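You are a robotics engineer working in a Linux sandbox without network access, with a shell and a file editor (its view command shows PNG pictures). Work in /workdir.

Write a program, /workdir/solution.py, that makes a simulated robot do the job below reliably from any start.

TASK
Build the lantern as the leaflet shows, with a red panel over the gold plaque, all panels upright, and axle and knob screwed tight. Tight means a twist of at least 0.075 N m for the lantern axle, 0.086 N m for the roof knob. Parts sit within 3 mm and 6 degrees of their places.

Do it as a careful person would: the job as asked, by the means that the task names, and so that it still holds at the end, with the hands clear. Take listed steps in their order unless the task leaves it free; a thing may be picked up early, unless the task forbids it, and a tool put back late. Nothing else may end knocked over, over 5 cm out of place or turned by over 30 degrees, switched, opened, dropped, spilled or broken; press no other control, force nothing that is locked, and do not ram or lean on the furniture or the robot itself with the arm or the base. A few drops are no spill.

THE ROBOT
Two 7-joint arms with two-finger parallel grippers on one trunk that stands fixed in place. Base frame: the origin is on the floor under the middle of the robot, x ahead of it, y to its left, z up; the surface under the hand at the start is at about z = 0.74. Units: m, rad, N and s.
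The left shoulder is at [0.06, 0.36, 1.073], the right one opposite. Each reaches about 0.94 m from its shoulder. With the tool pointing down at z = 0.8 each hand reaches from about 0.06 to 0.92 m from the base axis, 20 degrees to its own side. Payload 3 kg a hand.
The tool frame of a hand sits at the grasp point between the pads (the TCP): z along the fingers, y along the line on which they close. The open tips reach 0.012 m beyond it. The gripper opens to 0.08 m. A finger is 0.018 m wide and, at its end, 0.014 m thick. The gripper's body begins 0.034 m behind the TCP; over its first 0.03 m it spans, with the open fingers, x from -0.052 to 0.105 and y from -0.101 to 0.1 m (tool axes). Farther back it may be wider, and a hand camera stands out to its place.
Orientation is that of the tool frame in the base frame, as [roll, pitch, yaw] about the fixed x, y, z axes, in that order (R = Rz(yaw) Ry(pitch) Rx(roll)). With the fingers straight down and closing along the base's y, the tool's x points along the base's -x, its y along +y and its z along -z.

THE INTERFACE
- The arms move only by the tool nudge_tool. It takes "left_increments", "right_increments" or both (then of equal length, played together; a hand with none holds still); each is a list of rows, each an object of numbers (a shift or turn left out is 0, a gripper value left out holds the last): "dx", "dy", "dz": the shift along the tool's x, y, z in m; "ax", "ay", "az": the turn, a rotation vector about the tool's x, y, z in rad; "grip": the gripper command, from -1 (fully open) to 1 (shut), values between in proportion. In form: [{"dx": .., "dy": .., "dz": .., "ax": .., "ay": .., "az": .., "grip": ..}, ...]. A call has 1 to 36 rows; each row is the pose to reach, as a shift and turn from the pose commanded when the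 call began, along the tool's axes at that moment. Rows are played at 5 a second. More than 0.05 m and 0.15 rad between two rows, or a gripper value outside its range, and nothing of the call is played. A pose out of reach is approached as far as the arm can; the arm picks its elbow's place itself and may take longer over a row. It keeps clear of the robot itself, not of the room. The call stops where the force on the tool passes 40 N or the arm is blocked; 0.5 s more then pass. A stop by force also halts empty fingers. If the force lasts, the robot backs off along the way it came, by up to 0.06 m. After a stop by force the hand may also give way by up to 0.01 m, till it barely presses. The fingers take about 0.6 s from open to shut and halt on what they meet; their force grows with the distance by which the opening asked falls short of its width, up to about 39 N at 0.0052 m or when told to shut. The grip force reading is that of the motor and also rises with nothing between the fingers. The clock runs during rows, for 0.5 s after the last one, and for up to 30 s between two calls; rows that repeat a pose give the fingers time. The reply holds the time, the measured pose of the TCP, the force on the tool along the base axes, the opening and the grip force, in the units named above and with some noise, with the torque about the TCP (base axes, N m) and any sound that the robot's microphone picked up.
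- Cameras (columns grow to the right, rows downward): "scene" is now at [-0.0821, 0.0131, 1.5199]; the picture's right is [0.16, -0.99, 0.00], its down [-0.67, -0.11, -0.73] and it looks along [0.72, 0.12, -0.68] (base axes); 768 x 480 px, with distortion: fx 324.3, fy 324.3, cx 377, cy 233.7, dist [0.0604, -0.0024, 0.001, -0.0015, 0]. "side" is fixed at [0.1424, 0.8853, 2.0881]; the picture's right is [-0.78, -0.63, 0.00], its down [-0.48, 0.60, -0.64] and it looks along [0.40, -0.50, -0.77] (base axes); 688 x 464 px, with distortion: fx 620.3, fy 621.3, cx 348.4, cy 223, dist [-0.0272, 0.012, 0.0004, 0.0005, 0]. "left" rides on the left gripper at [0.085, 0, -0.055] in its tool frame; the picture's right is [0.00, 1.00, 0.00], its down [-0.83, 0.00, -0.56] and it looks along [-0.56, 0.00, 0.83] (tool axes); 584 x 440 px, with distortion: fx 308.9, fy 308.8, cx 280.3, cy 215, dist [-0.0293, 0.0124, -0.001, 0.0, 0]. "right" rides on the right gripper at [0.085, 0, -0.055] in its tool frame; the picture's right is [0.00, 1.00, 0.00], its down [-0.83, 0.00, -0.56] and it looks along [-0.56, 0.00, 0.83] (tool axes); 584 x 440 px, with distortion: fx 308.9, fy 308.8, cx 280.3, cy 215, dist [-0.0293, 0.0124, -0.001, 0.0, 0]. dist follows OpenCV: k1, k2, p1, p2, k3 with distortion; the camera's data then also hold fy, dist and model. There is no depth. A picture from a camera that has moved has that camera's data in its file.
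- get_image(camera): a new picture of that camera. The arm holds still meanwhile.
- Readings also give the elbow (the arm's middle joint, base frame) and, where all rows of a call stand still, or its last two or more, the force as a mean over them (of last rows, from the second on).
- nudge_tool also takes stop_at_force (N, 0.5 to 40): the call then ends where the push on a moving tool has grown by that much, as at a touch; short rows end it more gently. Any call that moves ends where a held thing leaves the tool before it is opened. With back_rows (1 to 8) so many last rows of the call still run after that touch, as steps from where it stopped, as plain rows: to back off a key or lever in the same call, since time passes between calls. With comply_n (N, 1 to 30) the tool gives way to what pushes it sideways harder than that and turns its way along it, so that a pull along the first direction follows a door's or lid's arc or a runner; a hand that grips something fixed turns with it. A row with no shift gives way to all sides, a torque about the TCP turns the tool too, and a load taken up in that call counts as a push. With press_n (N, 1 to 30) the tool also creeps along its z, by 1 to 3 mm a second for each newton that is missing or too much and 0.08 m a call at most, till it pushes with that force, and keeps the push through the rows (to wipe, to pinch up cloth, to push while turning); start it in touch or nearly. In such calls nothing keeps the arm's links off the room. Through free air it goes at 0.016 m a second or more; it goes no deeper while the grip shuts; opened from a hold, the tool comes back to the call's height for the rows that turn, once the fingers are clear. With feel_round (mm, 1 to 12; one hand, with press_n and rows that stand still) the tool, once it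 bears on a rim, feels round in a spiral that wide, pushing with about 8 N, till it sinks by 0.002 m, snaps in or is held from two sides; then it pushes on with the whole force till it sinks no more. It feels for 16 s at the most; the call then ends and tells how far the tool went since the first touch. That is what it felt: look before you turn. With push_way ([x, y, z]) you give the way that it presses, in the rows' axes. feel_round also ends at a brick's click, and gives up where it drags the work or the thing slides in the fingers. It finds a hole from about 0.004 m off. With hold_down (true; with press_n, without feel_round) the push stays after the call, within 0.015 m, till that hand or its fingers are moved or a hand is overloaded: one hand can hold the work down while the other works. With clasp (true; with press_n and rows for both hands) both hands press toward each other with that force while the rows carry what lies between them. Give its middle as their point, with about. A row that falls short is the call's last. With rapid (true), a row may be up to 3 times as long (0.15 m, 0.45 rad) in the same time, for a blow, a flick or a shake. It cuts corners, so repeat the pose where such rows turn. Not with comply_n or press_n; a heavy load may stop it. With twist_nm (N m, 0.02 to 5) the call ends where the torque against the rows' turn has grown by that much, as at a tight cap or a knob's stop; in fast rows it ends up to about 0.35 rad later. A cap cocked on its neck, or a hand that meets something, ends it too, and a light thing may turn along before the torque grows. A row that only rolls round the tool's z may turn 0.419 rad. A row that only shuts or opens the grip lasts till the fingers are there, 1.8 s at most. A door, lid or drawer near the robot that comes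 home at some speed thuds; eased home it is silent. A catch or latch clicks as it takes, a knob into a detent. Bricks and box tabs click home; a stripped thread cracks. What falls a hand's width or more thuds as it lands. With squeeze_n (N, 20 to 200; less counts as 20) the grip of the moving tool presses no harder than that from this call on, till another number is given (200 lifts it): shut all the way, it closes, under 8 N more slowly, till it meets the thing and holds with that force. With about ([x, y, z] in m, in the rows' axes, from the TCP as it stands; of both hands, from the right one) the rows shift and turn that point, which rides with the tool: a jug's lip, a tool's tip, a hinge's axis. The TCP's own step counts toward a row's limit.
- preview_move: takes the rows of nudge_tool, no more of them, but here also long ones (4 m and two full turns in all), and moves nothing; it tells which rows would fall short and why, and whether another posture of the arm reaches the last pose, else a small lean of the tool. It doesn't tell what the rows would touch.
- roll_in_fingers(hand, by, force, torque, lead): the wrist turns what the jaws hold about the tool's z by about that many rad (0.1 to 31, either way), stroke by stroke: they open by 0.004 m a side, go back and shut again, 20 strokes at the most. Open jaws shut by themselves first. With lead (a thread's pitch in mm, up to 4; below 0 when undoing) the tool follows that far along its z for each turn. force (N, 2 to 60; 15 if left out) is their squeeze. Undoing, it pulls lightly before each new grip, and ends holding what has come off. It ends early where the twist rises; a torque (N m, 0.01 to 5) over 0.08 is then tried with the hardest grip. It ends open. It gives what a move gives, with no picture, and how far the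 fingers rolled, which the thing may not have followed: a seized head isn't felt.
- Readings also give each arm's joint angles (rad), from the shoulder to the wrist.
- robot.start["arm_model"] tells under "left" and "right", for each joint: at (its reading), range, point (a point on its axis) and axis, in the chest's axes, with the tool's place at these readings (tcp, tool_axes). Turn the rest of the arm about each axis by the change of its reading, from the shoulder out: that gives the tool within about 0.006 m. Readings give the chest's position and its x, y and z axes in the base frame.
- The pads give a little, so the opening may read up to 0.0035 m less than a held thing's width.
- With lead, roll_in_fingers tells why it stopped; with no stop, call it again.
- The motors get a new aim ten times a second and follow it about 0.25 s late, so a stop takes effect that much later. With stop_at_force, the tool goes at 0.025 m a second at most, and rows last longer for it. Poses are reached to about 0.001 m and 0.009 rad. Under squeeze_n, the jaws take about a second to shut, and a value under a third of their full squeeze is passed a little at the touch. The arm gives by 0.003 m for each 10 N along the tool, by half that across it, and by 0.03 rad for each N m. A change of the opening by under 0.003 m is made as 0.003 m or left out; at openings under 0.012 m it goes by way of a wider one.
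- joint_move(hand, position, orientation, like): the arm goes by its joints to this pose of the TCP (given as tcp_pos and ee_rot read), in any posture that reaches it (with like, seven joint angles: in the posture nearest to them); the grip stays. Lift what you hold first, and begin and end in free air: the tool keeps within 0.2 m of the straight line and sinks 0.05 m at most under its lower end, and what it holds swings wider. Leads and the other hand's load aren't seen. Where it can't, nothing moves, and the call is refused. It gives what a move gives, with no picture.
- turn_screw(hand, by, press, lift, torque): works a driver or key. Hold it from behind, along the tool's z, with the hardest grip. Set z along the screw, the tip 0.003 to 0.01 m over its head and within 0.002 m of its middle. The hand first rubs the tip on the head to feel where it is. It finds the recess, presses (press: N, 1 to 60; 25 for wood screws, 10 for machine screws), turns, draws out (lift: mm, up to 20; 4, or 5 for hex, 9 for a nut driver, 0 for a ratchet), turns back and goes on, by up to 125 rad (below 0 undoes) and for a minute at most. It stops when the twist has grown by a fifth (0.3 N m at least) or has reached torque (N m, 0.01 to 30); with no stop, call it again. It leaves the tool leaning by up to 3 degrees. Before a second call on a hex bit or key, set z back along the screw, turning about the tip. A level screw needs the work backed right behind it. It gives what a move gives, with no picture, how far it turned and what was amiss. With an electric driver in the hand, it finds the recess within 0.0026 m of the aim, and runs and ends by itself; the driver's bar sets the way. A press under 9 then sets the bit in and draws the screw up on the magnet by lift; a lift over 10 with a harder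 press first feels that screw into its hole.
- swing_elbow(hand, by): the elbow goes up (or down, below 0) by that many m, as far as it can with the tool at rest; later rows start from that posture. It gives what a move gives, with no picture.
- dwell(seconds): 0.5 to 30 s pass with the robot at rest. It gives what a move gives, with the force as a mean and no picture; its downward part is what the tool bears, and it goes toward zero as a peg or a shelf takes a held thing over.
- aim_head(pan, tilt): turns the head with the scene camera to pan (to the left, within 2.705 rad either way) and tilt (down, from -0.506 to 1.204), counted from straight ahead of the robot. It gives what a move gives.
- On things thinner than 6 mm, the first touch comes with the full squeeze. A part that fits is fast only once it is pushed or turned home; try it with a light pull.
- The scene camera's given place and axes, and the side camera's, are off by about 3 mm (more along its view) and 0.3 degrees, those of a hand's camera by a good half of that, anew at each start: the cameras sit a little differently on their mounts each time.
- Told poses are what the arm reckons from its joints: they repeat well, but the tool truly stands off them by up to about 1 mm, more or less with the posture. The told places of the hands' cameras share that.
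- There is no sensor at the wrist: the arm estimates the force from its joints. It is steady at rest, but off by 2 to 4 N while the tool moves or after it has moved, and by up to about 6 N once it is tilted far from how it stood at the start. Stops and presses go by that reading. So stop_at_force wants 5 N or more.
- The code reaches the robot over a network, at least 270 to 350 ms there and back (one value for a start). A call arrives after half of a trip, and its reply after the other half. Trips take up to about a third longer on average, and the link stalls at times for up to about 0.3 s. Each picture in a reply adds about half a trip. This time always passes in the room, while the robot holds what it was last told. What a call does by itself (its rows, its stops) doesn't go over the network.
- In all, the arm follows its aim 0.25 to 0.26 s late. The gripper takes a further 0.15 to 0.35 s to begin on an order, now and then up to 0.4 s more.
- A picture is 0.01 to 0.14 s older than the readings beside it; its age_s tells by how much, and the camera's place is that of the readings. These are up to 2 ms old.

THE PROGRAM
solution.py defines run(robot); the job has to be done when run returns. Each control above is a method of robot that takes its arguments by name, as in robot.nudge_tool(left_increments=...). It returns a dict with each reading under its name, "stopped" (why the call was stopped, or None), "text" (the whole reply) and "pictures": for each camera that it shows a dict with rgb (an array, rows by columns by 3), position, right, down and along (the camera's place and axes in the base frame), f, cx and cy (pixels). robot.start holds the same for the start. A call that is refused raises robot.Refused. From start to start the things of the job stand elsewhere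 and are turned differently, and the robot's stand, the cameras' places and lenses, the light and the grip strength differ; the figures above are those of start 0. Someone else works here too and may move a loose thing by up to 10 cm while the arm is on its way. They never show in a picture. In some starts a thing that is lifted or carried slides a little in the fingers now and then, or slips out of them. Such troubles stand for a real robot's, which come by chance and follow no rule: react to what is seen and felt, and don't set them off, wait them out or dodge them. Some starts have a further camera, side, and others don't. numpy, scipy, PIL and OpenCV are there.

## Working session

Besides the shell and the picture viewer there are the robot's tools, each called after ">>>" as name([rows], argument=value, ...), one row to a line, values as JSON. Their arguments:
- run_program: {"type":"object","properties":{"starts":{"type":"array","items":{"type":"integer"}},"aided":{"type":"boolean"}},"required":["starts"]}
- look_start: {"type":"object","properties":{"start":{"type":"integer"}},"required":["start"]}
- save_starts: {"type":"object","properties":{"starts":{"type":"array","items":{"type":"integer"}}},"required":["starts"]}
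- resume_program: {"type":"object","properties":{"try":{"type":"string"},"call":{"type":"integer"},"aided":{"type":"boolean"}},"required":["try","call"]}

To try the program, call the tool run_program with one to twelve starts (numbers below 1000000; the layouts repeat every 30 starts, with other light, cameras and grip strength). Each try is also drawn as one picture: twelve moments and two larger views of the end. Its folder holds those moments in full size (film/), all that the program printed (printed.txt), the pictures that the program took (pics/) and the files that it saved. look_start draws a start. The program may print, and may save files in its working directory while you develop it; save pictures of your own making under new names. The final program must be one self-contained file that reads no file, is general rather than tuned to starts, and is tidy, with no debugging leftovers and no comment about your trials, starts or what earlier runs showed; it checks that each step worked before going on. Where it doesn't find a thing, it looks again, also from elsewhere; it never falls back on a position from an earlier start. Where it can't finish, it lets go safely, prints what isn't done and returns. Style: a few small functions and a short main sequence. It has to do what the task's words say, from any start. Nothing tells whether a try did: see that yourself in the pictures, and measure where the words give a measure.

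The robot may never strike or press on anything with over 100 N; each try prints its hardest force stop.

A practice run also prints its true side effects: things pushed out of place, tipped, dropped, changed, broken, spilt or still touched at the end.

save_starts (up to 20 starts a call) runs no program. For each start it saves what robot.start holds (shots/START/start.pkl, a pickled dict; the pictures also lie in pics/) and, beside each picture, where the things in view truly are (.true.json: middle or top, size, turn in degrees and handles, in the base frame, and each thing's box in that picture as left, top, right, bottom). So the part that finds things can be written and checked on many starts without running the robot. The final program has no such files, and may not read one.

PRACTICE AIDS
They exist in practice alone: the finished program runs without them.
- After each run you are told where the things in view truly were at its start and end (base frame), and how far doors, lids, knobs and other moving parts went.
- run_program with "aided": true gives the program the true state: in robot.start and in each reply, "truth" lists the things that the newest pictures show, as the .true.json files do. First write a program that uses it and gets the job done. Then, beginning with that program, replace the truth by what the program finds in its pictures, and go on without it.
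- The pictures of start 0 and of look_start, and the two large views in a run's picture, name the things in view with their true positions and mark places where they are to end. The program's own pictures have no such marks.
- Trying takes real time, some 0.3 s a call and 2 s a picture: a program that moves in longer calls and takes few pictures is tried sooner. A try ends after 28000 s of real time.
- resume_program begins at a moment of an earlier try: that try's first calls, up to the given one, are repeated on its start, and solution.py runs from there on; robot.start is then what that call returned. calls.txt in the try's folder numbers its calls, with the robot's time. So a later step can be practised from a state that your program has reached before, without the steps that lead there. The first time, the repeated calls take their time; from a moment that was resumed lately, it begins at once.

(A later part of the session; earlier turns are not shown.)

```bash
cd /workdir && cat src/a_head.py src/c_view.py src/d_models.py
```

```text
"""Builds the stall lantern: axle, lamp, drum, posts, red and yellow panels, roof, knob."""
import copy
from contextlib import suppress
from functools import partial

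import cv2
import numpy as np
from scipy.spatial.transform import Rotation

X, Y, Z = np.eye(3)
PI = np.pi


class Trouble(Exception):
    """A step can't be finished."""


class OutOfReach(Trouble):
    """No hand gets at a thing."""


def turn(vector):
    return Rotation.from_rotvec(vector).as_matrix()


def rotvec(matrix):
    return Rotation.from_matrix(matrix).as_rotvec()


def squared(axes):
    """These axes, free of rounding errors."""
    return turn(rotvec(axes))


def heading(angle):
    angle = np.asarray(angle, float)
    return np.stack([np.cos(angle), np.sin(angle), 0 * angle], -1)


def bearing(vector):
    return np.arctan2(vector[1], vector[0])


def wrap(angle, period=2 * PI):
    return (angle + period / 2) % period - period / 2


def norm(vector):
    return np.linalg.norm(vector, axis=-1)


def unit(vector):
    return vector / np.maximum(norm(vector), 1e-9)[..., None]


def at(point, z):
    return np.array([point[0], point[1], z])


class Pose:
    """A place p and axes R."""

    def __init__(self, p, R=np.eye(3)):
        self.p, self.R = np.array(p, float), R

    def __matmul__(self, other):
        if isinstance(other, Pose):
            return Pose(self @ other.p, self.R @ other.R)
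        return np.asarray(other) @ self.R.T + self.p

    def inverse(self):
        return Pose(-self.p @ self.R, self.R.T)

    def shifted(self, vector):
        return Pose(self.p + vector, self.R)

    @property
    def yaw(self):
        return bearing(self.R[:, 0])


class Grip(Pose):
    """The tool's pose in a part's frame, the width that the fingers meet there, and the grip's drawback."""

    def __init__(self, p, R, width, cost=0):
        super().__init__(p, R)
        self.width, self.cost, self.opening = width, cost, min(width + 0.018, 3.5 * width, 0.08)


def standing(point, yaw=0.0):
    return Pose(point, turn(yaw * Z))


def down(yaw, lean=0.0):
    """Axes of a tool that points down; at yaw 0 its camera is on the robot's side, and lean raises the camera."""
    return turn(yaw * Z) @ turn((PI + lean) * Y)


def tilt(axes):
    """The shortest turn that takes a tool from pointing down to these axes' z."""
    return unit(np.cross(axes[:, 2], Z)) * np.arccos(np.clip(-axes[2, 2], -1, 1))


def between(first, last, part):
    return Pose(first.p + part * (last.p - first.p), first.R @ turn(part * rotvec(first.R.T @ last.R)))


TABLE = 0.74
SIXTHS = np.arange(6) * PI / 3
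ROUND = np.arange(24) * PI / 12
SOCKET = 0.0855  # from the middle of the base
LEAD = 0.0015  # of both threads
FREE_AIR = 1.2
AXLE_TOP = 0.2095  # over the table, as are all heights on the lantern


# ---------------------------------------------------------------- pictures

GAMMA = 2.3


class View:
    """A picture with its camera; its colours are logarithms of the light, so shade is an offset."""

    def __init__(self, picture, shift=(0, 0, 0)):
        axes = np.array([picture[k] for k in ("right", "down", "along")]).T
        self.camera = Pose(picture["position"], squared(axes)) @ Pose(shift)
        self.focal = np.array([picture["f"], picture.get("fy", picture["f"])])
        self.centre = np.array([picture["cx"], picture["cy"]])
        self.dist = picture.get("dist", np.zeros(5))
        self.light = cv2.GaussianBlur((picture["rgb"].astype(np.float32) + 12) ** GAMMA, (0, 0), 0.7)
        self.colour = np.log(self.light) / GAMMA
        self.free = np.ones(self.colour.shape[:2], np.float32)

    def project(self, points):
        local = self.camera.inverse() @ points
        xy = np.clip(local[..., :2] / np.maximum(local[..., 2:], 1e-3), -1.6, 1.6)
        x, y, r2 = xy[..., 0], xy[..., 1], (xy ** 2).sum(-1)
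        k1, k2, p1, p2, k3 = self.dist
        xy = xy * (1 + r2 * (k1 + r2 * (k2 + r2 * k3)))[..., None]
        xy += np.stack([2 * p1 * x * y + p2 * (r2 + 2 * x * x), p1 * (r2 + 2 * y * y) + 2 * p2 * x * y], -1)
        return xy * self.focal + self.centre

    def without(self, *bodies):
        """The same view, less what these convex bodies cover."""
        other = copy.copy(self)
        other.free = self.free.copy()
        for points in bodies:
            cv2.fillConvexPoly(other.free, cv2.convexHull(self.project(points).round().astype(np.int32)), 0)
        return other


def sample(image, pixels):
    pixels = pixels.astype(np.float32)
    return cv2.remap(image, pixels[..., 0], pixels[..., 1], cv2.INTER_LINEAR)


def find_edges(view, points, tangents, contrast, reach):
    """For points on a model's edges: the normal in the picture, the edge's offset along it, its strength.

    contrast weighs the three colours so that they rise toward the right of the tangent; zeros take any edge.
    """
    pixels = view.project(points)
    along = unit(view.project(points + 1e-4 * tangents) - pixels)
    normal = along[:, ::-1] * [-1, 1]
    steps = np.arange(-reach - 1.5, reach + 1.6, 0.5)
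    line = pixels[:, None] + steps[:, None] * normal[:, None]
    light = 1 + sum(sample(view.light, line + side * along[:, None]) for side in (-1, 0, 1))
    rise = np.log(light[:, 4:] / light[:, :-4]) / (2 * GAMMA)
    rise = np.where(contrast.any(1)[:, None], np.einsum("nsc,nc->ns", rise, contrast), norm(rise) / 1.7)
    peak = (rise[:, 1:-1] >= rise[:, :-2]) & (rise[:, 1:-1] >= rise[:, 2:])
    merit = peak * np.sqrt(rise[:, 1:-1].clip(0)) * np.exp(-0.5 * (steps[3:-3] / reach) ** 2)
    best, rows = merit.argmax(1) + 1, np.arange(len(points))
    strength = np.clip(rise[rows, best] / 0.06 - 0.3, 0, 1) * (merit.max(1) > 0)
    slope = (light[:, 4:] - light[:, :-4]) / light[rows, best + 2][:, None]  # blur is even in light, not in its logarithm
    slope = np.einsum("nsc,nc->ns", slope, slope[rows, best])
    best = np.where(abs(np.arange(1, slope.shape[1] - 1) - best[:, None]) < 4, slope[:, 1:-1], -1).argmax(1) + 1
    before, top, after = (slope[rows, best + k] for k in (-1, 0, 1))
    between = np.clip(0.25 * (before - after) / np.minimum(before - 2 * top + after, -1e-9), -0.5, 0.5)
    seen = sample(view.free, line[:, [0, len(steps) // 2, -1]]).min(1) > 0.99
    return normal, steps[2:-2][best] + between, strength * seen, seen


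def fit(views, shape, pose, spread, frame=None, start=0, reaches=(12, 8, 5, 3, 2, 2)):
    """Moves a thing till its shape's edges lie on the pictures' edges; gives its pose and the share that do.

    spread is how far it may shift along and turn about the axes of frame.
    """
    frame = Pose(frame.p, squared(frame.R)) if frame else Pose(pose.p)
    inner, spread, value = frame.inverse() @ pose, np.array(spread, float), np.zeros(6) + start

    def moved(x):
        return frame @ Pose(x[:3] * spread[:3], turn(x[3:] * spread[3:])) @ inner

    for reach in reaches:
        now, near = moved(value), [moved(value + step) for step in np.eye(6) / 100]
        rows, hits, count = [], 0, 0
        for view in views:
            points, tangents, contrast = map(np.concatenate, zip(*shape(now.inverse() @ view.camera.p)))
            normal, gap, weight, seen = find_edges(view, now @ points, tangents @ now.R.T, contrast, reach)
            slopes = (view.project(np.array([other @ points for other in near])) - view.project(now @ points)) * 100
            rows.append(np.c_[(slopes * normal).sum(2).T, gap, weight])
            hits, count = hits + weight[abs(gap) < 1.2].sum(), count + seen.sum()
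        rows = np.vstack(rows)
        slopes, gap, weight, step = rows[:, :6], rows[:, 6], rows[:, 7], np.zeros(6)
        for scale in (0.6, 0.4, 0.25, 0.2):
            trust = weight / (1 + ((gap - slopes @ step) / (scale * reach)) ** 2) ** 2 / 2
            step = np.linalg.solve((slopes.T * trust) @ slopes + np.eye(6), (slopes.T * trust) @ gap - value)
        value = value + step
    return moved(value), hits / max(count, 0.4 * len(rows))


def best_of(fits):
    return max(fits, key=lambda result: result[1])


def best_fit(views, shape, pose, spread, frame=None):
    """The best of fits begun all over the spread."""
    starts = [np.zeros(6)] + [s * step for step, size in zip(np.eye(6), spread) for s in (1, -1) if size]
    tries = [fit(views, shape, pose, spread, frame, start) for start in starts]
    return best_of([tries[0], fit(views, shape, best_of(tries)[0], spread, frame, reaches=(3, 2, 2))])


# ---------------------------------------------------------------- shapes: the edges that a camera at eye sees

LIGHTER, BLUER, REDDER, ANY = np.ones(3) / 3, np.array([-0.6, 0, 0.6]), np.array([0.6, -0.6, 0]), np.zeros(3)
GOLDEN, WARMER = np.array([0, 0.6, -0.6]), np.array([0.9, 0, -0.5])


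def edge(first, last, count, contrast=ANY):
    """Samples of a straight edge: points, tangents and contrast."""
    first, last = np.array(first, float), np.array(last, float)
    points = first + ((np.arange(count) + 1) / (count + 1))[:, None] * (last - first)
    return points, np.tile(unit(last - first), (count, 1)), np.tile(contrast, (count, 1))


def arc(radius, z, count, contrast=ANY, first=0.0, last=2 * PI):
    """Samples of a level circle; seen from above, contrast rises outward."""
    angle = first + (np.arange(count) + 0.5) / count * (last - first)
    return radius * heading(angle) + z * Z, heading(angle + PI / 2), np.tile(contrast, (count, 1))


def ring(radius, z, sides=16, first=0.0):
    return radius * heading(first + np.arange(sides) * 2 * PI / sides) + z * Z


def outline(corners, count, contrast=ANY):
    return [edge(a, b, count, contrast) for a, b in zip(corners, np.roll(corners, -1, 0))]


def half_seen(eye, radius):
    return np.arccos(min(radius / norm(eye[:2]), 1))


def flanks(eye, radius, low, high, count, contrast=ANY):
    """The two outlines of an upright cylinder."""
    left, right = (radius * heading(bearing(eye) + s * half_seen(eye, radius)) for s in (-1, 1))
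    return [edge(left + high * Z, left + low * Z, count, contrast), edge(right + low * Z, right + high * Z, count, contrast)]


def near_rim(eye, radius, z, count, contrast=ANY):
    return arc(radius, z, count, contrast, bearing(eye) - half_seen(eye, radius), bearing(eye) + half_seen(eye, radius))


def far_rim(eye, radius, z, count, contrast=ANY):
    return arc(radius, z, count, contrast, bearing(eye) + half_seen(eye, radius), bearing(eye) - half_seen(eye, radius) + 2 * PI)


def silhouette(eye, points, spacing, contrast):
    """The outline of the convex body that these points span."""
    ahead = unit(points.mean(0) - eye)
    right = unit(np.cross(ahead, (0.3, 0.5, 0.8)))
    rays = points - eye
    flat = np.c_[rays @ right, rays @ np.cross(ahead, right)] / (rays @ ahead)[:, None]
    corners = points[cv2.convexHull(flat.astype(np.float32), clockwise=True, returnPoints=False)[:, 0]]
    return [edge(a, b, 1 + int(norm(b - a) / spacing), contrast) for a, b in zip(corners, np.roll(corners, -1, 0))]


def box(x, y, low, high):
    return np.array([(a * x, b * y, z) for z in (low, high) for a, b in ((1, 1), (-1, 1), (-1, -1), (1, -1))])


def base_shape(eye):
    parts = [side for a in SIXTHS for side in outline(ring(0.0112, 0.022, 3, a) + SOCKET * heading(a), 5, LIGHTER)]
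    tops, rims, feet = (outline(ring(0.1106, z, 6), 16, contrast) for z, contrast in ((0.022, BLUER), (0.022, ANY), (-0.001, BLUER)))
    for k, outward in enumerate(heading(SIXTHS + PI / 6)):
        facing = (eye @ outward - 0.0958) / eye[2]
        edges = [tops[k]] if facing < 0 else [rims[k]] + [feet[k]] * int(facing > 0.22)
        parts += edges if k else [[samples[[0, 1, 2, -3, -2, -1]] for samples in side] for side in edges]  # beside the plaque
    return parts


def axle_shape(eye):
    shoulder = [arc(0.0068, 0.041, 6, ANY, bearing(eye) + first, bearing(eye) + first + 0.75) for first in (1.6, -2.35)]
    shoulder.append(arc(0.0039, 0.0433, 14, LIGHTER, bearing(eye) - 1, bearing(eye) + 1))
    chamfer = [edge(at(0.0029 * side, 0.1875), at(0.0037 * side, 0.184), 4) for side in heading(bearing(eye) + np.array([PI, -PI]) / 2)]
    return shoulder + chamfer + flanks(eye, 0.0068, 0.012, 0.04, 4) + flanks(eye, 0.0039, 0.045, 0.185, 16) + [far_rim(eye, 0.0029, 0.1875, 14)]


def lamp_shape(eye):
    return flanks(eye, 0.027, 0, 0.02, 5) + [near_rim(eye, 0.027, 0, 16), far_rim(eye, 0.027, 0.02, 20),
                                             near_rim(eye, 0.027, 0.02, 10), arc(0.0077, 0.02, 12, LIGHTER)]


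def drum_shape(eye):
    bands = [near_rim(eye, 0.0287, z, 14, s * GOLDEN) for z, s in ((0, -1), (0.0058, 1), (0.0645, -1), (0.07, 1))]
    return bands + flanks(eye, 0.0287, 0.005, 0.064, 10) + [far_rim(eye, 0.0287, 0.07, 14)]


def post_shape(eye):
    parts = flanks(eye, 0.0118, 0.014, 0.13, 24, LIGHTER) + [near_rim(eye, 0.0118, 0.0133, 8, LIGHTER)]
    from_above = eye[2] > 0.139 + 0.2 * norm(eye[:2])
    for groove in SIXTHS[::2]:
        ends, inner = (groove + 0.45, groove + 1.644), 0.0055 * heading(groove + PI / 3) + 0.139 * Z
        if from_above:
            parts += [arc(0.0109, 0.139, 5, ANY, *ends)] + [edge(inner, at(0.0109 * heading(a), 0.139), 3) for a in ends]
        for s in (1, -1):
            lip = 0.0118 * heading(groove + s * 0.27)
            if unit(eye[:2]) @ unit(lip[:2]) > 0.4:
                parts.append(edge(lip + 0.014 * Z, lip + 0.127 * Z, 12, s * LIGHTER))
    if not from_above:
        tenon = np.vstack([ring(0.0066, 0, 3), ring(0.0098, 0.002, 3), ring(0.0098, 0.012, 3)])
        parts += silhouette(eye, tenon, 0.0015, ANY) + flanks(eye, 0.0118, 0.128, 0.138, 8, LIGHTER)
    return parts


PANEL_BODY = box(0.0375, 0.0025, 0, 0.123)
PANEL_ENDS = [edge((x, -0.0025, 0.123), (x, 0.0025, 0.123), 10) for x in (-0.0375, 0.0375)]


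def panel_shape(eye, contrast, held=False):
    """Seen edge on, only short edges tell where a panel is along its width: the ends of its top and, if held, its foot."""
    if not (abs(eye[1]) < 0.04 < abs(eye[0]) and eye[2] > 0.123):
        return silhouette(eye, PANEL_BODY, 0.005, contrast)
    x, y = np.sign(eye[0]) * np.array([0.0375, 0.002])
    sides = silhouette(eye, PANEL_BODY, 0.005, ANY if held else -WARMER)
    foot = [edge((x, y, 0.004), (x, -y, 0.004), 20, WARMER)]
    return [[samples[side[0][:, 2] > 0.02] for samples in side] for side in sides] + PANEL_ENDS + foot * held


def seated_panel_shape(eye):
    return [edge((-0.03, y, 0.123), (0.03, y, 0.123), 20) for y in (-0.0025, 0.0025)] + PANEL_ENDS * int(abs(eye[1]) < 0.04)


def roof_shape(eye):
    ribs = [edge(at(0.025 * heading(a), 0.0344) + side, at(0.1 * heading(a), 0.0171) + side, 8, s * LIGHTER)
            for a in SIXTHS for s in (1, -1) for side in [s * 0.0009 * heading(a + PI / 2)]]
    return ribs + outline(ring(0.112, 0.0125, 6), 12, -REDDER) + [arc(0.0046, 0.0548, 10, LIGHTER), arc(0.015, 0.0548, 20)]


KNOB_BODY = np.vstack([ring(r, z, 24) for r, z in ((0.0122, 0), (0.0122, 0.0206), (0.0085, 0.0278), (0.0024, 0.033))])


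def knob_shape(eye):
    return silhouette(eye, KNOB_BODY, 0.004, -GOLDEN)


def block_shape(eye):
    return outline(box(0.056, 0.1335, 0.02, 0.02)[:4], 20, BLUER)


def comb_shape(eye):
    return silhouette(eye, box(0.1, 0.069, 0, 0.008), 0.008, BLUER)


def tip_shape(eye, low):
    """The axle from this height up."""
    return flanks(eye, 0.0039, low, 0.185, 16) + [arc(0.0031, 0.1873, 12)] + [near_rim(eye, 0.0039, 0.17, 14, -LIGHTER)] * (low < 0.17)


def group(*members):
    """One shape made of several, each given with its pose."""
    return lambda eye: [(pose @ points, tangents @ pose.R.T, contrast) for shape, pose in members
                        for points, tangents, contrast in shape(pose.inverse() @ eye)]


def pads_shape(eye):
    """The dark pads of the open fingers, in the tool frame."""
    parts = []
    for s in (1, -1):
        parts += [edge((0.0085, s * 0.0495, 0.0096), (0.0085, s * 0.0495, -0.0058), 16, -s * LIGHTER),
                  edge((0.0085, s * 0.0481, -0.0058), (-0.0081, s * 0.0481, -0.0058), 14, -s * LIGHTER),
                  edge((0.0085, s * 0.042, 0.0096), (0.0085, s * 0.0495, 0.0096), 8, -s * LIGHTER),
                  edge((-0.0081, s * 0.0481, -0.0058), (-0.0081, s * 0.042, -0.0058), 8, -s * LIGHTER)]
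    return parts
```

```bash
cd /workdir && cat src/e_search.py src/f_hand.py
```

```text
# ---------------------------------------------------------------- finding things by their colours

# red less green, blue less green and green, all counted from the table's colour, and how much each varies
COLOURS = dict(table=((0, 0, -0.15), (0.055, 0.055, 0.22)), white=((0.16, -0.13, 0.25), (0.06, 0.06, 0.25)),
               wood=((0.55, -0.21, -1.35), (0.19, 0.11, 0.55)), red=((1.15, -0.2, -1.1), (0.27, 0.12, 0.6)),
               tan=((0.36, -0.47, -0.45), (0.09, 0.09, 0.45)), gold=((0.36, -0.92, -0.4), (0.14, 0.22, 0.55)),
               teal=((-0.4, -0.2, -0.6), (0.16, 0.12, 0.5)))
CELL = 0.004
GRID = np.stack(np.meshgrid(np.arange(0.3, 1.25, CELL), np.arange(-0.85, 0.85, CELL), [0], indexing="ij"), -1)[:, :, 0]


def classify(view):
    """For each of the colours, the pixels that have it."""
    pixels = view.project(GRID[50:175:2, 30:-30:2] + TABLE * Z)
    seen = sample(view.colour, pixels)[sample(view.free, pixels) > 0.99]
    blue = seen @ BLUER
    red, green, blue = cv2.split(view.colour - np.median(seen[blue > np.percentile(blue, 90) - 0.12], 0).astype(np.float32))
    tone = np.dstack([red - green, blue - green, green])
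    gaps = np.array([norm((tone - middle) / spread) for middle, spread in COLOURS.values()])
    return {name: ((gap <= gaps.min(0)) & (gap < 3.5)) * view.free for name, gap in zip(COLOURS, gaps)}


class Map:
    """What colours several views give to the points over the table."""

    def __init__(self, views):
        self.views, self.classes, self.layers = views, [classify(view) for view in views], {}

    def hide(self, bodies):
        self.views, self.layers = [view.without(*bodies) for view in self.views], {}

    def look_up(self, colour, points):
        """For each view, whether the points show the colour, and its say in that."""
        pixels = [view.project(points) for view in self.views]
        say = [sample(view.free, p) / (0.05 + norm(points - view.camera.p) ** 2) for view, p in zip(self.views, pixels)]
        return np.array([sample(classes[colour], p) for classes, p in zip(self.classes, pixels)]), np.array(say)

    def share(self, colour, points):
        shows, say = self.look_up(colour, points)
        return (shows * say).sum(0) / (say.sum(0) + 0.05)

    def layer(self, colour, z):
        if (colour, z) not in self.layers:
            self.layers[colour, z] = np.pad(self.share(colour, GRID + z * Z), 80).astype(np.float32)
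        return self.layers[colour, z]

    def search(self, probes, yaws, allowed=1):
        """The pose on the table at which the probes (colour, points, weight) agree best, and how well."""
        best, (rows, columns) = (-1, None), GRID.shape[:2]
        for yaw in yaws:
            score = np.zeros((rows, columns), np.float32)
            for colour, points, weight in probes:
                cells = ((standing((0, 0, 0), yaw) @ points)[:, :2] / CELL).round().astype(int) + 80
                for (i, j), z in zip(cells, points[:, 2]):
                    score += self.layer(colour, TABLE + z)[i:i + rows, j:j + columns] * np.float32(weight / len(points))
            score = cv2.GaussianBlur(score, (0, 0), 0.8) * allowed
            if score.max() > best[0]:
                best = score.max(), standing(GRID.reshape(-1, 3)[score.argmax()] + TABLE * Z, yaw)
        return best[1], best[0]


def lattice(xs, ys, zs):
    return np.array([(x, y, z) for x in xs for y in ys for z in zs], float)


def rim(x, y, z):
    return np.array([(a * x, b * y, z) for a in np.linspace(-1, 1, 5) for b in np.linspace(-1, 1, 5) if max(abs(a), abs(b)) == 1])


def hexagon(radius, z):
    return np.vstack([ring(radius, z, 6), ring(radius * 0.866, z, 6, PI / 6)])


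POST_SLOTS = lattice((-0.033, 0.033), (-0.0425, 0.0325, 0.1075), [0.008])
AXLE_SLOT = np.array([-0.0225, -0.1075, 0.02])
RED_SLOTS, YELLOW_SLOTS = (lattice([x], (-0.052, 0, 0.052), [0.008]) for x in (-0.055, 0.055))
CIRCLE, SIXTH = np.arange(72) * PI / 36, np.arange(12) * PI / 36
LOOKS = dict(  # probes, the yaws to try, the least agreement
    base=([("wood", np.vstack([hexagon(0.1, 0.02), hexagon(0.06, 0.02)]), 0.6), ("table", hexagon(0.13, 0.02), 0.4)], SIXTH, 0.7),
    roof=([("red", np.vstack([ring(0.088, 0.02, 6, PI / 6), ring(0.098, 0.02, 6, 0.12), ring(0.05, 0.02, 6, PI / 6)]), 0.6),
           ("table", hexagon(0.128, 0.02), 0.4)], SIXTH, 0.6),
    block=([("tan", rim(0.048, 0.125, 0.02), 0.57), ("table", rim(0.068, 0.146, 0.02), 0.43)], CIRCLE, 0.65),
    comb=([("tan", rim(0.094, 0.062, 0.02), 0.4), ("table", rim(0.115, 0.085, 0.02), 0.6)], CIRCLE, 0.5),
    leaflet=([("white", np.vstack([lattice([z / 2], np.linspace(-0.2, 0.2, 9), [z]) for z in (0.02, 0.125)]), 0.4),
              ("table", lattice([-0.02], np.linspace(-0.2, 0.2, 9), [0]), 0.3),
              ("table", lattice((0.02, 0.05), (-0.25, 0.25), [0]), 0.3)], np.arange(-2, 3) * PI / 36, 0.5),
    drum=([("teal", ring(0.022, 0.035, 8), 0.4), ("gold", ring(0.017, 0.07, 12), 0.3), ("teal", ring(0.02, 0.07, 12), 0.3)], [0], 0.35),
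    lamp=([("white", ring(0.019, 0.02, 12), 0.6), ("table", ring(0.042, 0.02, 12), 0.4)], [0], 0.68),
    knob=([("gold", ring(0.005, 0.02, 6), 0.6), ("table", ring(0.028, 0.02, 12), 0.4)], [0], 0.6))


def plain_mark(colour, chart, pose):
    """A panel is plain at its top and has a wavy band at its foot."""
    return chart.share(colour, (pose @ lattice(np.linspace(-0.024, 0.024, 9), [0], [0.111]))[None]).mean()


def vanes_mark(chart, pose):
    """The drum has vanes at its top and is plain at its foot."""
    shows, say = chart.look_up("teal", (pose @ ring(0.017, 0.07))[None])
    facing = [(pose.inverse() @ view.camera.p)[2] > 0.09 for view in chart.views]
    return 2 * ((0.55 - shows) * say)[facing].sum() / (say.sum() + 0.05)


def blotches(view, colour):
    """The pixels of a colour with the print that it encloses; steel, which mirrors the table, shows as thin lines."""
    classes = classify(view)
    if colour == "steel":
        grey = (45 * view.colour.mean(2)).astype(np.uint8)
        thin = cv2.absdiff(grey, cv2.medianBlur(grey, 2 * int(4 / (view.camera.p[2] - TABLE)) + 1)) > 3
        return thin * view.free * (sum(classes[name] for name in ("wood", "tan", "gold")) == 0)
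    shows = classes[colour].astype(np.uint8)
    return cv2.drawContours(shows, cv2.findContours(shows, cv2.RETR_EXTERNAL, cv2.CHAIN_APPROX_SIMPLE)[0], -1, 1, -1)


def covered(clues, pixels):
    """The sum of the clues within the outline of these pixels."""
    corners = cv2.convexHull(pixels.round().astype(np.int32))
    low, high = corners.min((0, 1)).clip(0), corners.max((0, 1)).clip(0) + 1
    patch = clues[low[1]:high[1], low[0]:high[0]]
    return patch[cv2.fillConvexPoly(np.zeros(patch.shape, np.uint8), corners - low, 1) > 0].sum() if patch.size else 0


def hunt(views, clues, part, places):
    """The pose near one of these places at which a part's outline covers the most clues, by random trial."""
    dice, points = np.random.default_rng(0), np.vstack(part.bodies) - part.middle

    def score(p, turns):
        bodies = p[:, None] + points @ turns.transpose(0, 2, 1)
        shows = [[covered(clue, pixels) for pixels in view.project(bodies)] for view, clue in zip(views, clues)]
        float_height = bodies[..., 2].min(1) - TABLE
        return [view.camera.p[2] - TABLE for view in views] @ np.array(shows) - 1e3 * np.maximum(float_height, -100 * float_height)
    turns = turn(dice.uniform(0, 2 * PI, (2000, 1)) * Z) @ turn(PI / 2 * np.array([X, Y, X, 0 * Z] * 500))
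    p = places[dice.integers(len(places), size=2000)] + dice.normal(0, 0.015, (2000, 3))
    p[:, 2] = TABLE - (points @ turns.transpose(0, 2, 1))[..., 2].min(1) + dice.exponential(0.01, 2000)
    scores = score(p, turns)
    for size, count in zip(np.geomspace(1, 0.05, 30), np.geomspace(60, 4, 30).astype(int)):
        parents = np.argsort(-scores)[:count].repeat(400 // count)
        jumps = dice.normal(0, size, (len(parents), 6)) * dice.uniform(0.1, 1, (len(parents), 1))
        jumps[::400 // count] = 0
        p, turns = p[parents] + 0.012 * jumps[:, :3], turn(0.3 * jumps[:, 3:]) @ turns[parents]
        scores = score(p, turns)
        best = scores.reshape(count, -1).argmax(1) + 400 // count * np.arange(count)
        p, turns, scores = p[best], turns[best], scores[best]
    return Pose(p[scores.argmax()], turns[scores.argmax()]) @ Pose(-part.middle)


# ---------------------------------------------------------------- a hand

def finger(opening, side):
    sections = (0.009, 0.014, 0.012), (0.01, 0.017, -0.011), (0.011, 0.028, -0.036)
    return np.array([(s * x, side * (opening / 2 + y), z) for s in (1, -1) for x, thick, z in sections for y in (0, thick)])


BALL = np.vstack([ring(np.sin(a), -np.cos(a), 1 + int(20 * np.sin(a))) for a in np.linspace(0, 1.8, 7)])
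GRIPPER = np.vstack([lattice(np.linspace(-0.02, 0.02, 4), np.linspace(-0.1, 0.1, 16), [-0.036]),
                     lattice((-0.03, 0.03), np.linspace(-0.1, 0.1, 14), (-0.055, -0.08, -0.11)),
                     lattice((-0.052, -0.04), (-0.016, 0, 0.016), (-0.046, -0.066, -0.086)),
                     [(x, y, z) for y in (-0.0125, 0, 0.0125) for x, z in
                      ((0.09, -0.052), (0.107, -0.072), (0.073, -0.063), (0.058, -0.075), (0.043, -0.085))]])


class Hand:
    def __init__(self, robot, name):
        self.robot, self.name, self.side = robot, name, 1 if name == "left" else -1
        self.shoulder = np.array([0.06, 0.36 * self.side, 1.073])
        self.aside = Pose((0.42, 0.5 * self.side, 1.12), down(0))
        self.held = self.hold = self.grip = None  # the part in the fingers, its pose in the tool frame, the grip on it
        self.read(robot.start)
        self.aim, self.failed_aims = self.pose, []
        view = View(robot.start["pictures"][name])
        self.mount = self.pose.inverse() @ view.camera
        pads, _ = best_fit([view], pads_shape, self.pose, [0.003] * 3 + [0] * 3, self.pose)
        self.camera_error = (self.pose.p - pads.p) @ view.camera.R

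    def read(self, reply):
        self.pose = Pose(reply[self.name + "_tcp_pos"], Rotation.from_euler("xyz", reply[self.name + "_ee_rot"]).as_matrix())
        self.opening = reply[self.name + "_opening"]
        self.angles = list(reply[self.name + "_joint angles"])
        return reply

    def look(self):
        picture = self.robot.get_image(camera=self.name)["pictures"][self.name]
        self.pose = View(picture).camera @ self.mount.inverse()
        return View(picture, self.camera_error)

    @property
    def bodies(self):
        """The fingers, the gripper's body and the camera, in the tool frame."""
        return [finger(self.opening, 1), finger(self.opening, -1),
                box(0.025, 0.1, -0.036, -0.15), box(0.052, 0.04, -0.046, -0.2), box(0.054, 0.014, -0.05, -0.09) + 0.054 * X]

    def hiding(self):
        """The bodies that ride in front of the hand's camera."""
        return [self.pose @ body for body in self.bodies[:2] + ([self.hold @ b for b in self.held.bodies] if self.held else [])]

    def twist(self, tool, near=None):
        """How far the wrist is turned at this pose of the tool."""
        near = -self.side * PI / 4 if near is None else near
        return near + wrap(bearing(tool.R[:, 1]) - PI / 2 - bearing(tool.p - self.shoulder) - near)

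    def joints(self, tool):
        """The places of the last two joints."""
        last = tool @ (0, 0, -0.207)
        outward = np.cross(np.cross(tool.R[:, 2], last - self.shoulder), tool.R[:, 2])
        return last, last - 0.088 * unit(outward)

    def stretch(self, tool):
        return norm(self.joints(tool)[1] - self.shoulder)

    def bend(self, tool):
        """The sine of the wrist's bend toward the robot; it bends only a little the other way."""
        line = self.joints(tool)[1] - self.shoulder
        upper, fore, length = 0.3266, 0.3928, norm(line)
        pitch = np.arccos(line[2] / length) + np.arccos(min((length ** 2 + fore ** 2 - upper ** 2) / (2 * length * fore), 1)) + 0.212
        return tool.R[:, 2] @ (np.cos(pitch) * heading(bearing(line)) - np.sin(pitch) * Z)

    def wrist(self, tool):
        """Points on the underside of the wrist."""
        last, before = self.joints(tool)
        forearm = before + 0.09 * unit(self.shoulder + 0.3 * Z - before)
        balls = (tool @ (0, 0, -0.14), 0.05), (last, 0.062), (before, 0.068), (forearm, 0.068)
        return np.vstack([middle + radius * BALL for middle, radius in balls])

    def body(self, tool, opening):
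        """Points on the underside of the fingers, the gripper and the wrist."""
        return [tool @ np.vstack([finger(opening, 1), finger(opening, -1)]), tool @ GRIPPER, self.wrist(tool)]

    def failure(self, what):
        """Notes that the last aim was a bad one."""
        self.failed_aims.append(self.aim)
        return Trouble(f"the {self.name} hand {what}")

    def nudge(self, rows, **options):
        reply = self.read(self.robot.nudge_tool(**{self.name + "_increments": rows}, **options))
        stopped = reply["stopped"] or ""
        if self.held and (self.opening < self.grip.width / 2 or "left the tool" in stopped):
            raise Trouble(f"the {self.held.name} has slipped out of the fingers")
        if stopped and not ("press_n" in options or "stop_at_force" in options and "changed by" in stopped):
            raise self.failure(stopped)
        return stopped

    def move(self, *poses, opening=None, pace=0.045, **options):
        """Goes through these poses of the tool; tells why it stopped short, if it did."""
        poses, grip = list(poses), {} if opening is None else {"grip": float(1 - min(opening, 0.08) / 0.04)}
        self.aim = poses[-1]
        for _ in range(6):
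            rows, last = [], self.pose
            while poses and len(rows) < 35:
                count = int(max(norm(poses[0].p - last.p) / pace, norm(rotvec(last.R.T @ poses[0].R)) / 0.135)) + 1
                last = between(last, poses[0], 1 / count)
                step = self.pose.inverse() @ last
                rows.append(dict(zip(("dx", "dy", "dz", "ax", "ay", "az"), np.r_[step.p, rotvec(step.R)].tolist()), **grip))
                if count == 1:
                    poses.pop(0)
                if norm(rotvec(step.R)) > 2.9:
                    break
            stopped = self.nudge(rows, **options)
            if stopped or not poses:
                return stopped
        raise self.failure("doesn't get on")

    def touch(self, goal, force=6):
        """Creeps toward goal; tells if it met something."""
        return self.move(goal, pace=0.0013, stop_at_force=force)

    def way_to(self, goal, count, detour=0.0):
        """Poses from here to goal, with the wrist turning within its range; detour bends the way to one side."""
        swing = (self.twist(goal) + bearing(goal.p - self.shoulder)
                 - self.twist(self.pose, self.side * self.angles[6]) - bearing(self.pose.p - self.shoulder))
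        way, first, last = goal.p - self.pose.p, tilt(self.pose.R), tilt(goal.R)
        return [Pose(self.pose.p + part * way + np.sin(PI * part) * detour * np.cross(Z, way),
                     turn(first + part * (last - first)) @ turn(part * swing * Z) @ turn(-first) @ self.pose.R)
                for part in np.linspace(0, 1, count)]

    def is_at(self, goal):
        return norm(self.pose.p - goal.p) < 0.015 and norm(rotvec(self.pose.R.T @ goal.R)) < 0.1

    def swing_over(self, goal):
        """Rises to free air and goes by the joints to an easy posture over goal."""
        start, end = (self.within_reach(Pose(at(pose.p, max(pose.p[2], FREE_AIR)), pose.R)) for pose in (self.pose, goal))
        self.move(start)
        easy = [-self.side * bearing(goal.p - self.shoulder), 0, 0, 1.8, 0, 1.1, self.side * self.twist(goal)]
        with suppress(self.robot.Refused):
            self.read(self.robot.joint_move(hand=self.name, position=end.p.tolist(), like=[float(angle) for angle in easy],
                                            orientation=Rotation.from_matrix(end.R).as_euler("xyz").tolist()))

    def follow(self, way, goal, cramp=2.2, **options):
        """Rises to the way, follows it and goes down to goal; an arm that sticks or winds up beyond cramp is unwound."""
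        way = [self.within_reach(pose) for pose in way]
        clear = [self.pose.shifted(0.025 * Z)] if way[0].p[2] > self.pose.p[2] + 0.03 else []
        self.move(*clear, *way, goal, **options)
        if not self.is_at(goal) or max(map(abs, self.angles[0:5:2])) > cramp:
            self.swing_over(goal)
            self.move(way[-1], way[-1], goal, **options)
        if not self.is_at(goal):
            raise self.failure(f"doesn't reach {goal.p.round(2)}")

    def travel(self, goal, height, **options):
        self.follow([Pose(at(pose.p, max(height, pose.p[2])), pose.R) for pose in self.way_to(goal, 4)], goal, **options)

    def go_aside(self):
        self.travel(self.aside, self.aside.p[2], cramp=1)

    def within_reach(self, tool):
        while self.stretch(tool) > 0.714:
            tool = tool.shifted(0.002 * unit(at(self.shoulder - tool.p, 0)))
        return tool

    def settle(self, tool, slack, point=(0, 0, 0)):
        """Brings a point of the tool frame to just where this pose puts it; small steps come out best from above."""
        for _ in range(7):
            error = tool @ point - self.pose @ point
            if norm(error) > 0.004 or norm(rotvec(self.pose.R.T @ tool.R)) > 0.015:
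                self.move(tool)
            elif norm(error * (1, 1, 0.2)) > slack:
                self.move(self.pose.shifted(0.7 * error + 0.004 * Z), self.pose.shifted(0.7 * error))

    def open(self, opening):
        self.held = None
        self.nudge([{"grip": float(1 - min(opening, 0.08) / 0.04)}])

    def shut(self, force=200):
        self.nudge([{"grip": 1.0}], squeeze_n=force)

    def carrying(self, pose):
        """The pose of the tool that has the held part at this pose."""
        return pose @ self.hold.inverse()
```

```bash
cd /workdir && cat src/g_scene.py
```

```text
# ---------------------------------------------------------------- the things on the table

def cylinder(radius, low, high, sides=12):
    return np.vstack([ring(radius, low, sides), ring(radius, high, sides)])


def across(width, heights, yaws=CIRCLE, out=0.0):
    """Grips across a part, best deep and at the first height; the camera is toward its foot or, in low grips, its top."""
    return [Grip(at(-(out + back) * heading(yaw), z), down(yaw + PI * up, PI * (up - 0.5)), width, 400 * back + 20 * (heights[0] - z) + 2 * up)
            for z in heights for up in {False, z < 0.03} for yaw in yaws for back in (0, 0.003, 0.006, 0.0095)]


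class Thing:
    """shape gives its edges and bodies its bulk; a part is gripped across width, at grip over its foot."""

    def __init__(self, name, colour, shape, bodies, width=0, grip=0, yaws=ROUND, leans=(0,), **more):
        self.name, self.colour, self.bodies, self.width = name, colour, bodies, width
        self.shape = self.held_shape = self.seated_shape = shape
        self.least = 0.25  # the share of its edges that has to show in the fingers and on its seat
        self.grips = [Grip((0, 0, grip + 0.003 * bool(lean)), down(yaw, lean), width) for lean in leans for yaw in yaws]
        self.points = np.vstack([np.linspace(body[:, None], body[::2], 7).reshape(-1, 3) for body in bodies])
        self.height = self.points[:, 2].max()
        self.middle, self.top = self.height / 2 * Z, [self.height * Z]
        self.pose = self.slot = self.seat = None  # in the room, in its rack, and on the base once it is there
        self.play = 0.003, 0.003, 0.05  # how far it may lean and turn where it stands
        self.squeeze, self.threaded, self.fallen = 200, False, False
        self.spin = 0.02  # how far it may turn as the fingers shut
        self.pivots = self.sways = [0]  # how it may swing between the pads, and lean in its slot
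        self.slack = 0.005  # from how far above its place it finds its own way down
        self.rock = 0.004  # how far it may tilt on the lantern
        self.spots = []  # where its colour shows when a rack or the base bears it
        self.lying_grips = []
        self.rolls = [0]  # the turns about its axis that show other edges in the same outline
        self.top_mark = None  # tells how well pictures bear out which end is its top
        vars(self).update(more)

    def rise_over(self, seat):
        """How much higher its main body reaches than it would on this seat."""
        return (self.pose @ self.bodies[0])[:, 2].max() - (seat @ self.bodies[0])[:, 2].max()


def all_things():
    knob_grips = [Grip((-0.004, 0, 0.013), down(yaw, level + lean), 0.025)
                  for yaw, level in ((PI, PI / 2), (0, -PI / 2)) for lean in (0, -0.4, 0.4, 0.7)]
    things = [
        Thing("base", "wood", base_shape, [cylinder(0.112, 0, 0.022, 6)]),
        Thing("block", "tan", block_shape, [box(0.056, 0.134, 0, 0.02)]),
        Thing("comb", "tan", comb_shape, [box(0.1, 0.069, 0, 0.024)]),
        Thing("leaflet", "white", None, [box(0.03, 0.21, 0, z) + z / 2 * X for z in (0.06, 0.14, 0.22, 0.32)]),
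        Thing("roof", "red", roof_shape, [cylinder(0.112, 0, 0.02, 6), cylinder(0.08, 0, 0.035, 6), cylinder(0.015, 0, 0.055)],
              0.029, 0.049, leans=(0, 0.35, 0.55, 0.72), top=ring(0.065, 0.024, 6, PI / 6), spin=0.12, slack=0.012, rock=0.02,
              spots=LOOKS["roof"][0][0][1]),
        Thing("drum", "teal", drum_shape, [cylinder(0.029, 0, 0.073)], 0.055, 0.06, leans=(0, 0.4), squeeze=20,
              lying_grips=across(0.055, [0.02]), top_mark=vanes_mark),
        Thing("lamp", "white", lamp_shape, [cylinder(0.027, 0, 0.022)], 0.054, 0.0145, leans=(0, 0.4), squeeze=20),
        Thing("knob", "gold", knob_shape, [KNOB_BODY], 0.025, 0.016, threaded=True, lying_grips=knob_grips),
        Thing("axle", "steel", axle_shape, [cylinder(0.007, 0, 0.041), cylinder(0.004, 0, 0.1875)], 0.0075, 0.168,
              slot=("block", AXLE_SLOT), threaded=True, slack=0.007, lying_grips=across(0.0135, (0.031, 0.02)))]
    post_grips = across(0.0235, (0.07, 0.05, 0.028, 0.015))
    things += [Thing(f"post {k + 1}", "wood", post_shape, [cylinder(0.012, 0.012, 0.139), cylinder(0.008, 0, 0.012)], 0.0235, 0.127, SIXTHS + PI / 6,
                     slot=("block", slot), lying_grips=post_grips, rolls=SIXTHS / 3, spots=lattice([0], [0], (0.062, 0.118)))
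               for k, slot in enumerate(POST_SLOTS)]
    panel_grips = across(0.075, (0.06, 0.04, 0.02), (PI / 2, -PI / 2)) + across(0.005, (0.06, 0.04, 0.02), (0, PI), 0.026)
    for name, colour, slots, contrast in (("red", "red", RED_SLOTS, -REDDER), ("yellow", "gold", YELLOW_SLOTS, -GOLDEN)):
        shape = partial(panel_shape, contrast=contrast)
        things += [Thing(f"{name} panel {k + 1}", colour, shape, [PANEL_BODY], 0.005, 0.113, (0, PI), slot=("comb", slot),
                         held_shape=partial(shape, held=True), seated_shape=seated_panel_shape, least=0.5,
                         play=(0.04, 0.003, 0.05), pivots=np.linspace(-0.4, 0.4, 11), sways=(0, -0.08, 0.08), lying_grips=panel_grips,
                         top_mark=partial(plain_mark, colour), spots=lattice((-0.03, 0, 0.03), [0], (0.062, 0.118)))
                   for k, slot in enumerate(slots)]
    return {thing.name: thing for thing in things}


def cells(points):
    """Rows and columns of the grid under these points."""
    index = np.clip(((points[:, :2] - GRID[0, 0, :2]) / CELL).round().astype(int), 0, np.array(GRID.shape[:2]) - 1)
    return index[:, 0], index[:, 1]


def relief(things):
    """How high these things stand over each cell of the grid."""
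    heights = np.zeros(GRID.shape[:2], np.float32)
    for points in sorted((thing.pose @ body for thing in things for body in thing.bodies), key=lambda p: p[:, 2].max()):
        cv2.fillConvexPoly(heights, cv2.convexHull(np.c_[cells(points)[::-1]].astype(np.int32)), points[:, 2].max())
    return heights


def distance_to(mask):
    return CELL * cv2.distanceTransform((~mask).astype(np.uint8), cv2.DIST_L2, 5)


class Room:
    """Tells how awkward poses of a hand are among some things."""

    def __init__(self, things):
        self.heights = relief(things)
        self.grown = [(n * CELL, cv2.dilate(self.heights, cv2.getStructuringElement(cv2.MORPH_ELLIPSE, (2 * n + 1,) * 2))) for n in (1, 2, 3, 5, 8)]

    def cost(self, hand, tool, opening):
        stretch, twist = hand.stretch(tool), abs(hand.twist(tool) + hand.side * PI / 4)
        if not 0.3 < stretch < 0.7165 or twist + 0.7 * norm(tool.R[:2, 2]) > 2.6 or (bend := hand.bend(tool)) < -0.42:
            return np.inf
        parts = hand.body(tool, opening)
        if any((part[:, 2] < np.maximum(heights[cells(part)], TABLE - 0.001)).any() for part, (_, heights) in zip(parts, self.grown)):
            return np.inf
        points = np.vstack(parts)
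        under = cells(points)
        close = np.array([(points[:, 2] < heights[under] + margin).sum() for margin, heights in self.grown])
        failures = sum(norm((aim.p - tool.p)[:2]) < 0.03 and (aim.R * tool.R).sum() > 2.9 for aim in hand.failed_aims)
        return (np.sqrt(close) @ (0, 1, 0.5, 0.2, 0.06) + 60 * max(stretch - 0.68, 0) + 3 * max(twist - 2.2, 0) + 4 * failures
                + 4 * max(-bend, 0) + 0.25 * abs(hand.twist(tool)) + 1.5 * norm(tool.R[:2, 2]) + 4 * max(-hand.side * tool.p[1], 0))

    def raised(self, hand, way):
        """The way, raised so that the hand and what it holds pass over everything."""
        load = hand.hold @ hand.held.points
        points = [np.vstack([*hand.body(tool, hand.opening), tool @ load]) for tool in way]
        need = np.array([tool.p[2] + (np.maximum(self.grown[3][1][cells(p)], TABLE) + 0.03 - p[:, 2]).max() for tool, p in zip(way, points)])
        steps = np.arange(len(way))
        heights = (np.maximum(need, [tool.p[2] for tool in way]) - 0.016 * (abs(steps[:, None] - steps) - 1).clip(0)).max(1)
        return [Pose(at(tool.p, z), tool.R) for tool, z in zip(way, heights)]


class Scene:
    """The robot's hands and what it knows of the table."""

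    def __init__(self, robot):
        self.robot, self.things = robot, all_things()
        self.hands = [Hand(robot, name) for name in ("left", "right")]
        self.base = self.things["base"]
        self.table_edge = self.bare = None  # for each cell: how far inside the table's edge it is, whether it shows bare
        self.plaque_known = False
        self.busy = None  # the part that was last reached for
        self.rechecked = False  # whether the table was looked over anew for this try of a step

    def others(self, *things):
        return [thing for thing in self.things.values() if thing.pose and thing not in things and not self.holder(thing)]

    def holder(self, part):
        return next((hand for hand in self.hands if hand.held is part), None)

    def parts(self, kind):
        return [thing for thing in self.things.values() if kind in thing.name]

    def riders(self, thing):
        """The parts that a rack or the base bears, each with its pose on it."""
        if thing is self.base:
            return [(part, part.seat) for part in self.things.values() if part.seat]
        return [(part, Pose(part.slot[1])) for part in self.things.values() if part.slot and part.slot[0] == thing.name]

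    def nearest_hand(self, part):
        return min(self.hands, key=lambda hand: norm(hand.pose.p - part.pose.p))

    def put(self, thing, pose):
        """Notes where a thing stands, and with it the parts that it bears."""
        thing.pose = pose
        for part, place in self.riders(thing):
            part.pose = pose @ place

    def travel(self, hand, goal, opening=None):
        """Sends the other hand aside and takes this one to goal, above all that stands on the table."""
        for other in self.hands:
            if other is not hand and not other.held and norm(other.pose.p - other.aside.p) > 0.05:
                other.go_aside()
        self.cross(hand, goal, opening)

    def cross(self, hand, goal, opening=None):
        if hand.held:
            return self.carry(hand, goal)
        near = distance_to_way(hand.pose.p, goal.p) < 0.17
        hand.travel(goal, max(relief(self.others(self.things["leaflet"]))[near].max(), TABLE + 0.1) + 0.045, opening=opening)

    def carry(self, hand, goal):
        """Carries the held part to goal at an easy pace, over the table and no higher than things need."""
        def risk(way):
            places = np.array([pose.p for pose in way])
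            return places[:, 2].mean() + 0.1 * norm(np.diff(places, axis=0)).sum() + 3 * (0.08 - self.table_edge[cells(places)]).clip(0).mean()
        room, count = Room(self.others()), 4 + int(norm(goal.p - hand.pose.p) / 0.016)
        way = min((room.raised(hand, hand.way_to(goal, count, detour)) for detour in (0, -0.15, 0.15, -0.3, 0.3)), key=risk)
        hand.follow(2 * way[:1] + way + way[-1:], goal, pace=0.022)  # repeated poses keep the corners square

    def plan(self, part, places, grips):
        """The best hand, grip and place for taking a part to one of these places."""
        room, best = Room(self.others(part)), (np.inf,)
        for hand in self.hands:
            picks = [(room.cost(hand, part.pose @ grip, grip.opening) + grip.cost, grip) for grip in grips]
            for cost, grip in sorted(picks, key=lambda pick: pick[0]):
                for place in places if cost < best[0] else ():
                    swing = abs(hand.twist(place @ grip) - hand.twist(part.pose @ grip))
                    total = cost + room.cost(hand, place @ grip, grip.opening) + 0.15 * swing
                    best = min(best, (total, hand, grip, place), key=lambda option: option[0])
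        if best[0] == np.inf:
            raise OutOfReach(f"no hand gets at the {part.name}")
        return best[1:]


def distance_to_way(first, last):
    """For each cell, how far it is from the straight way between two points."""
    way, offset = (last - first)[:2], GRID[..., :2] - first[:2]
    return norm(offset - np.clip(offset @ way / (way @ way + 1e-9), 0, 1)[..., None] * way)
```

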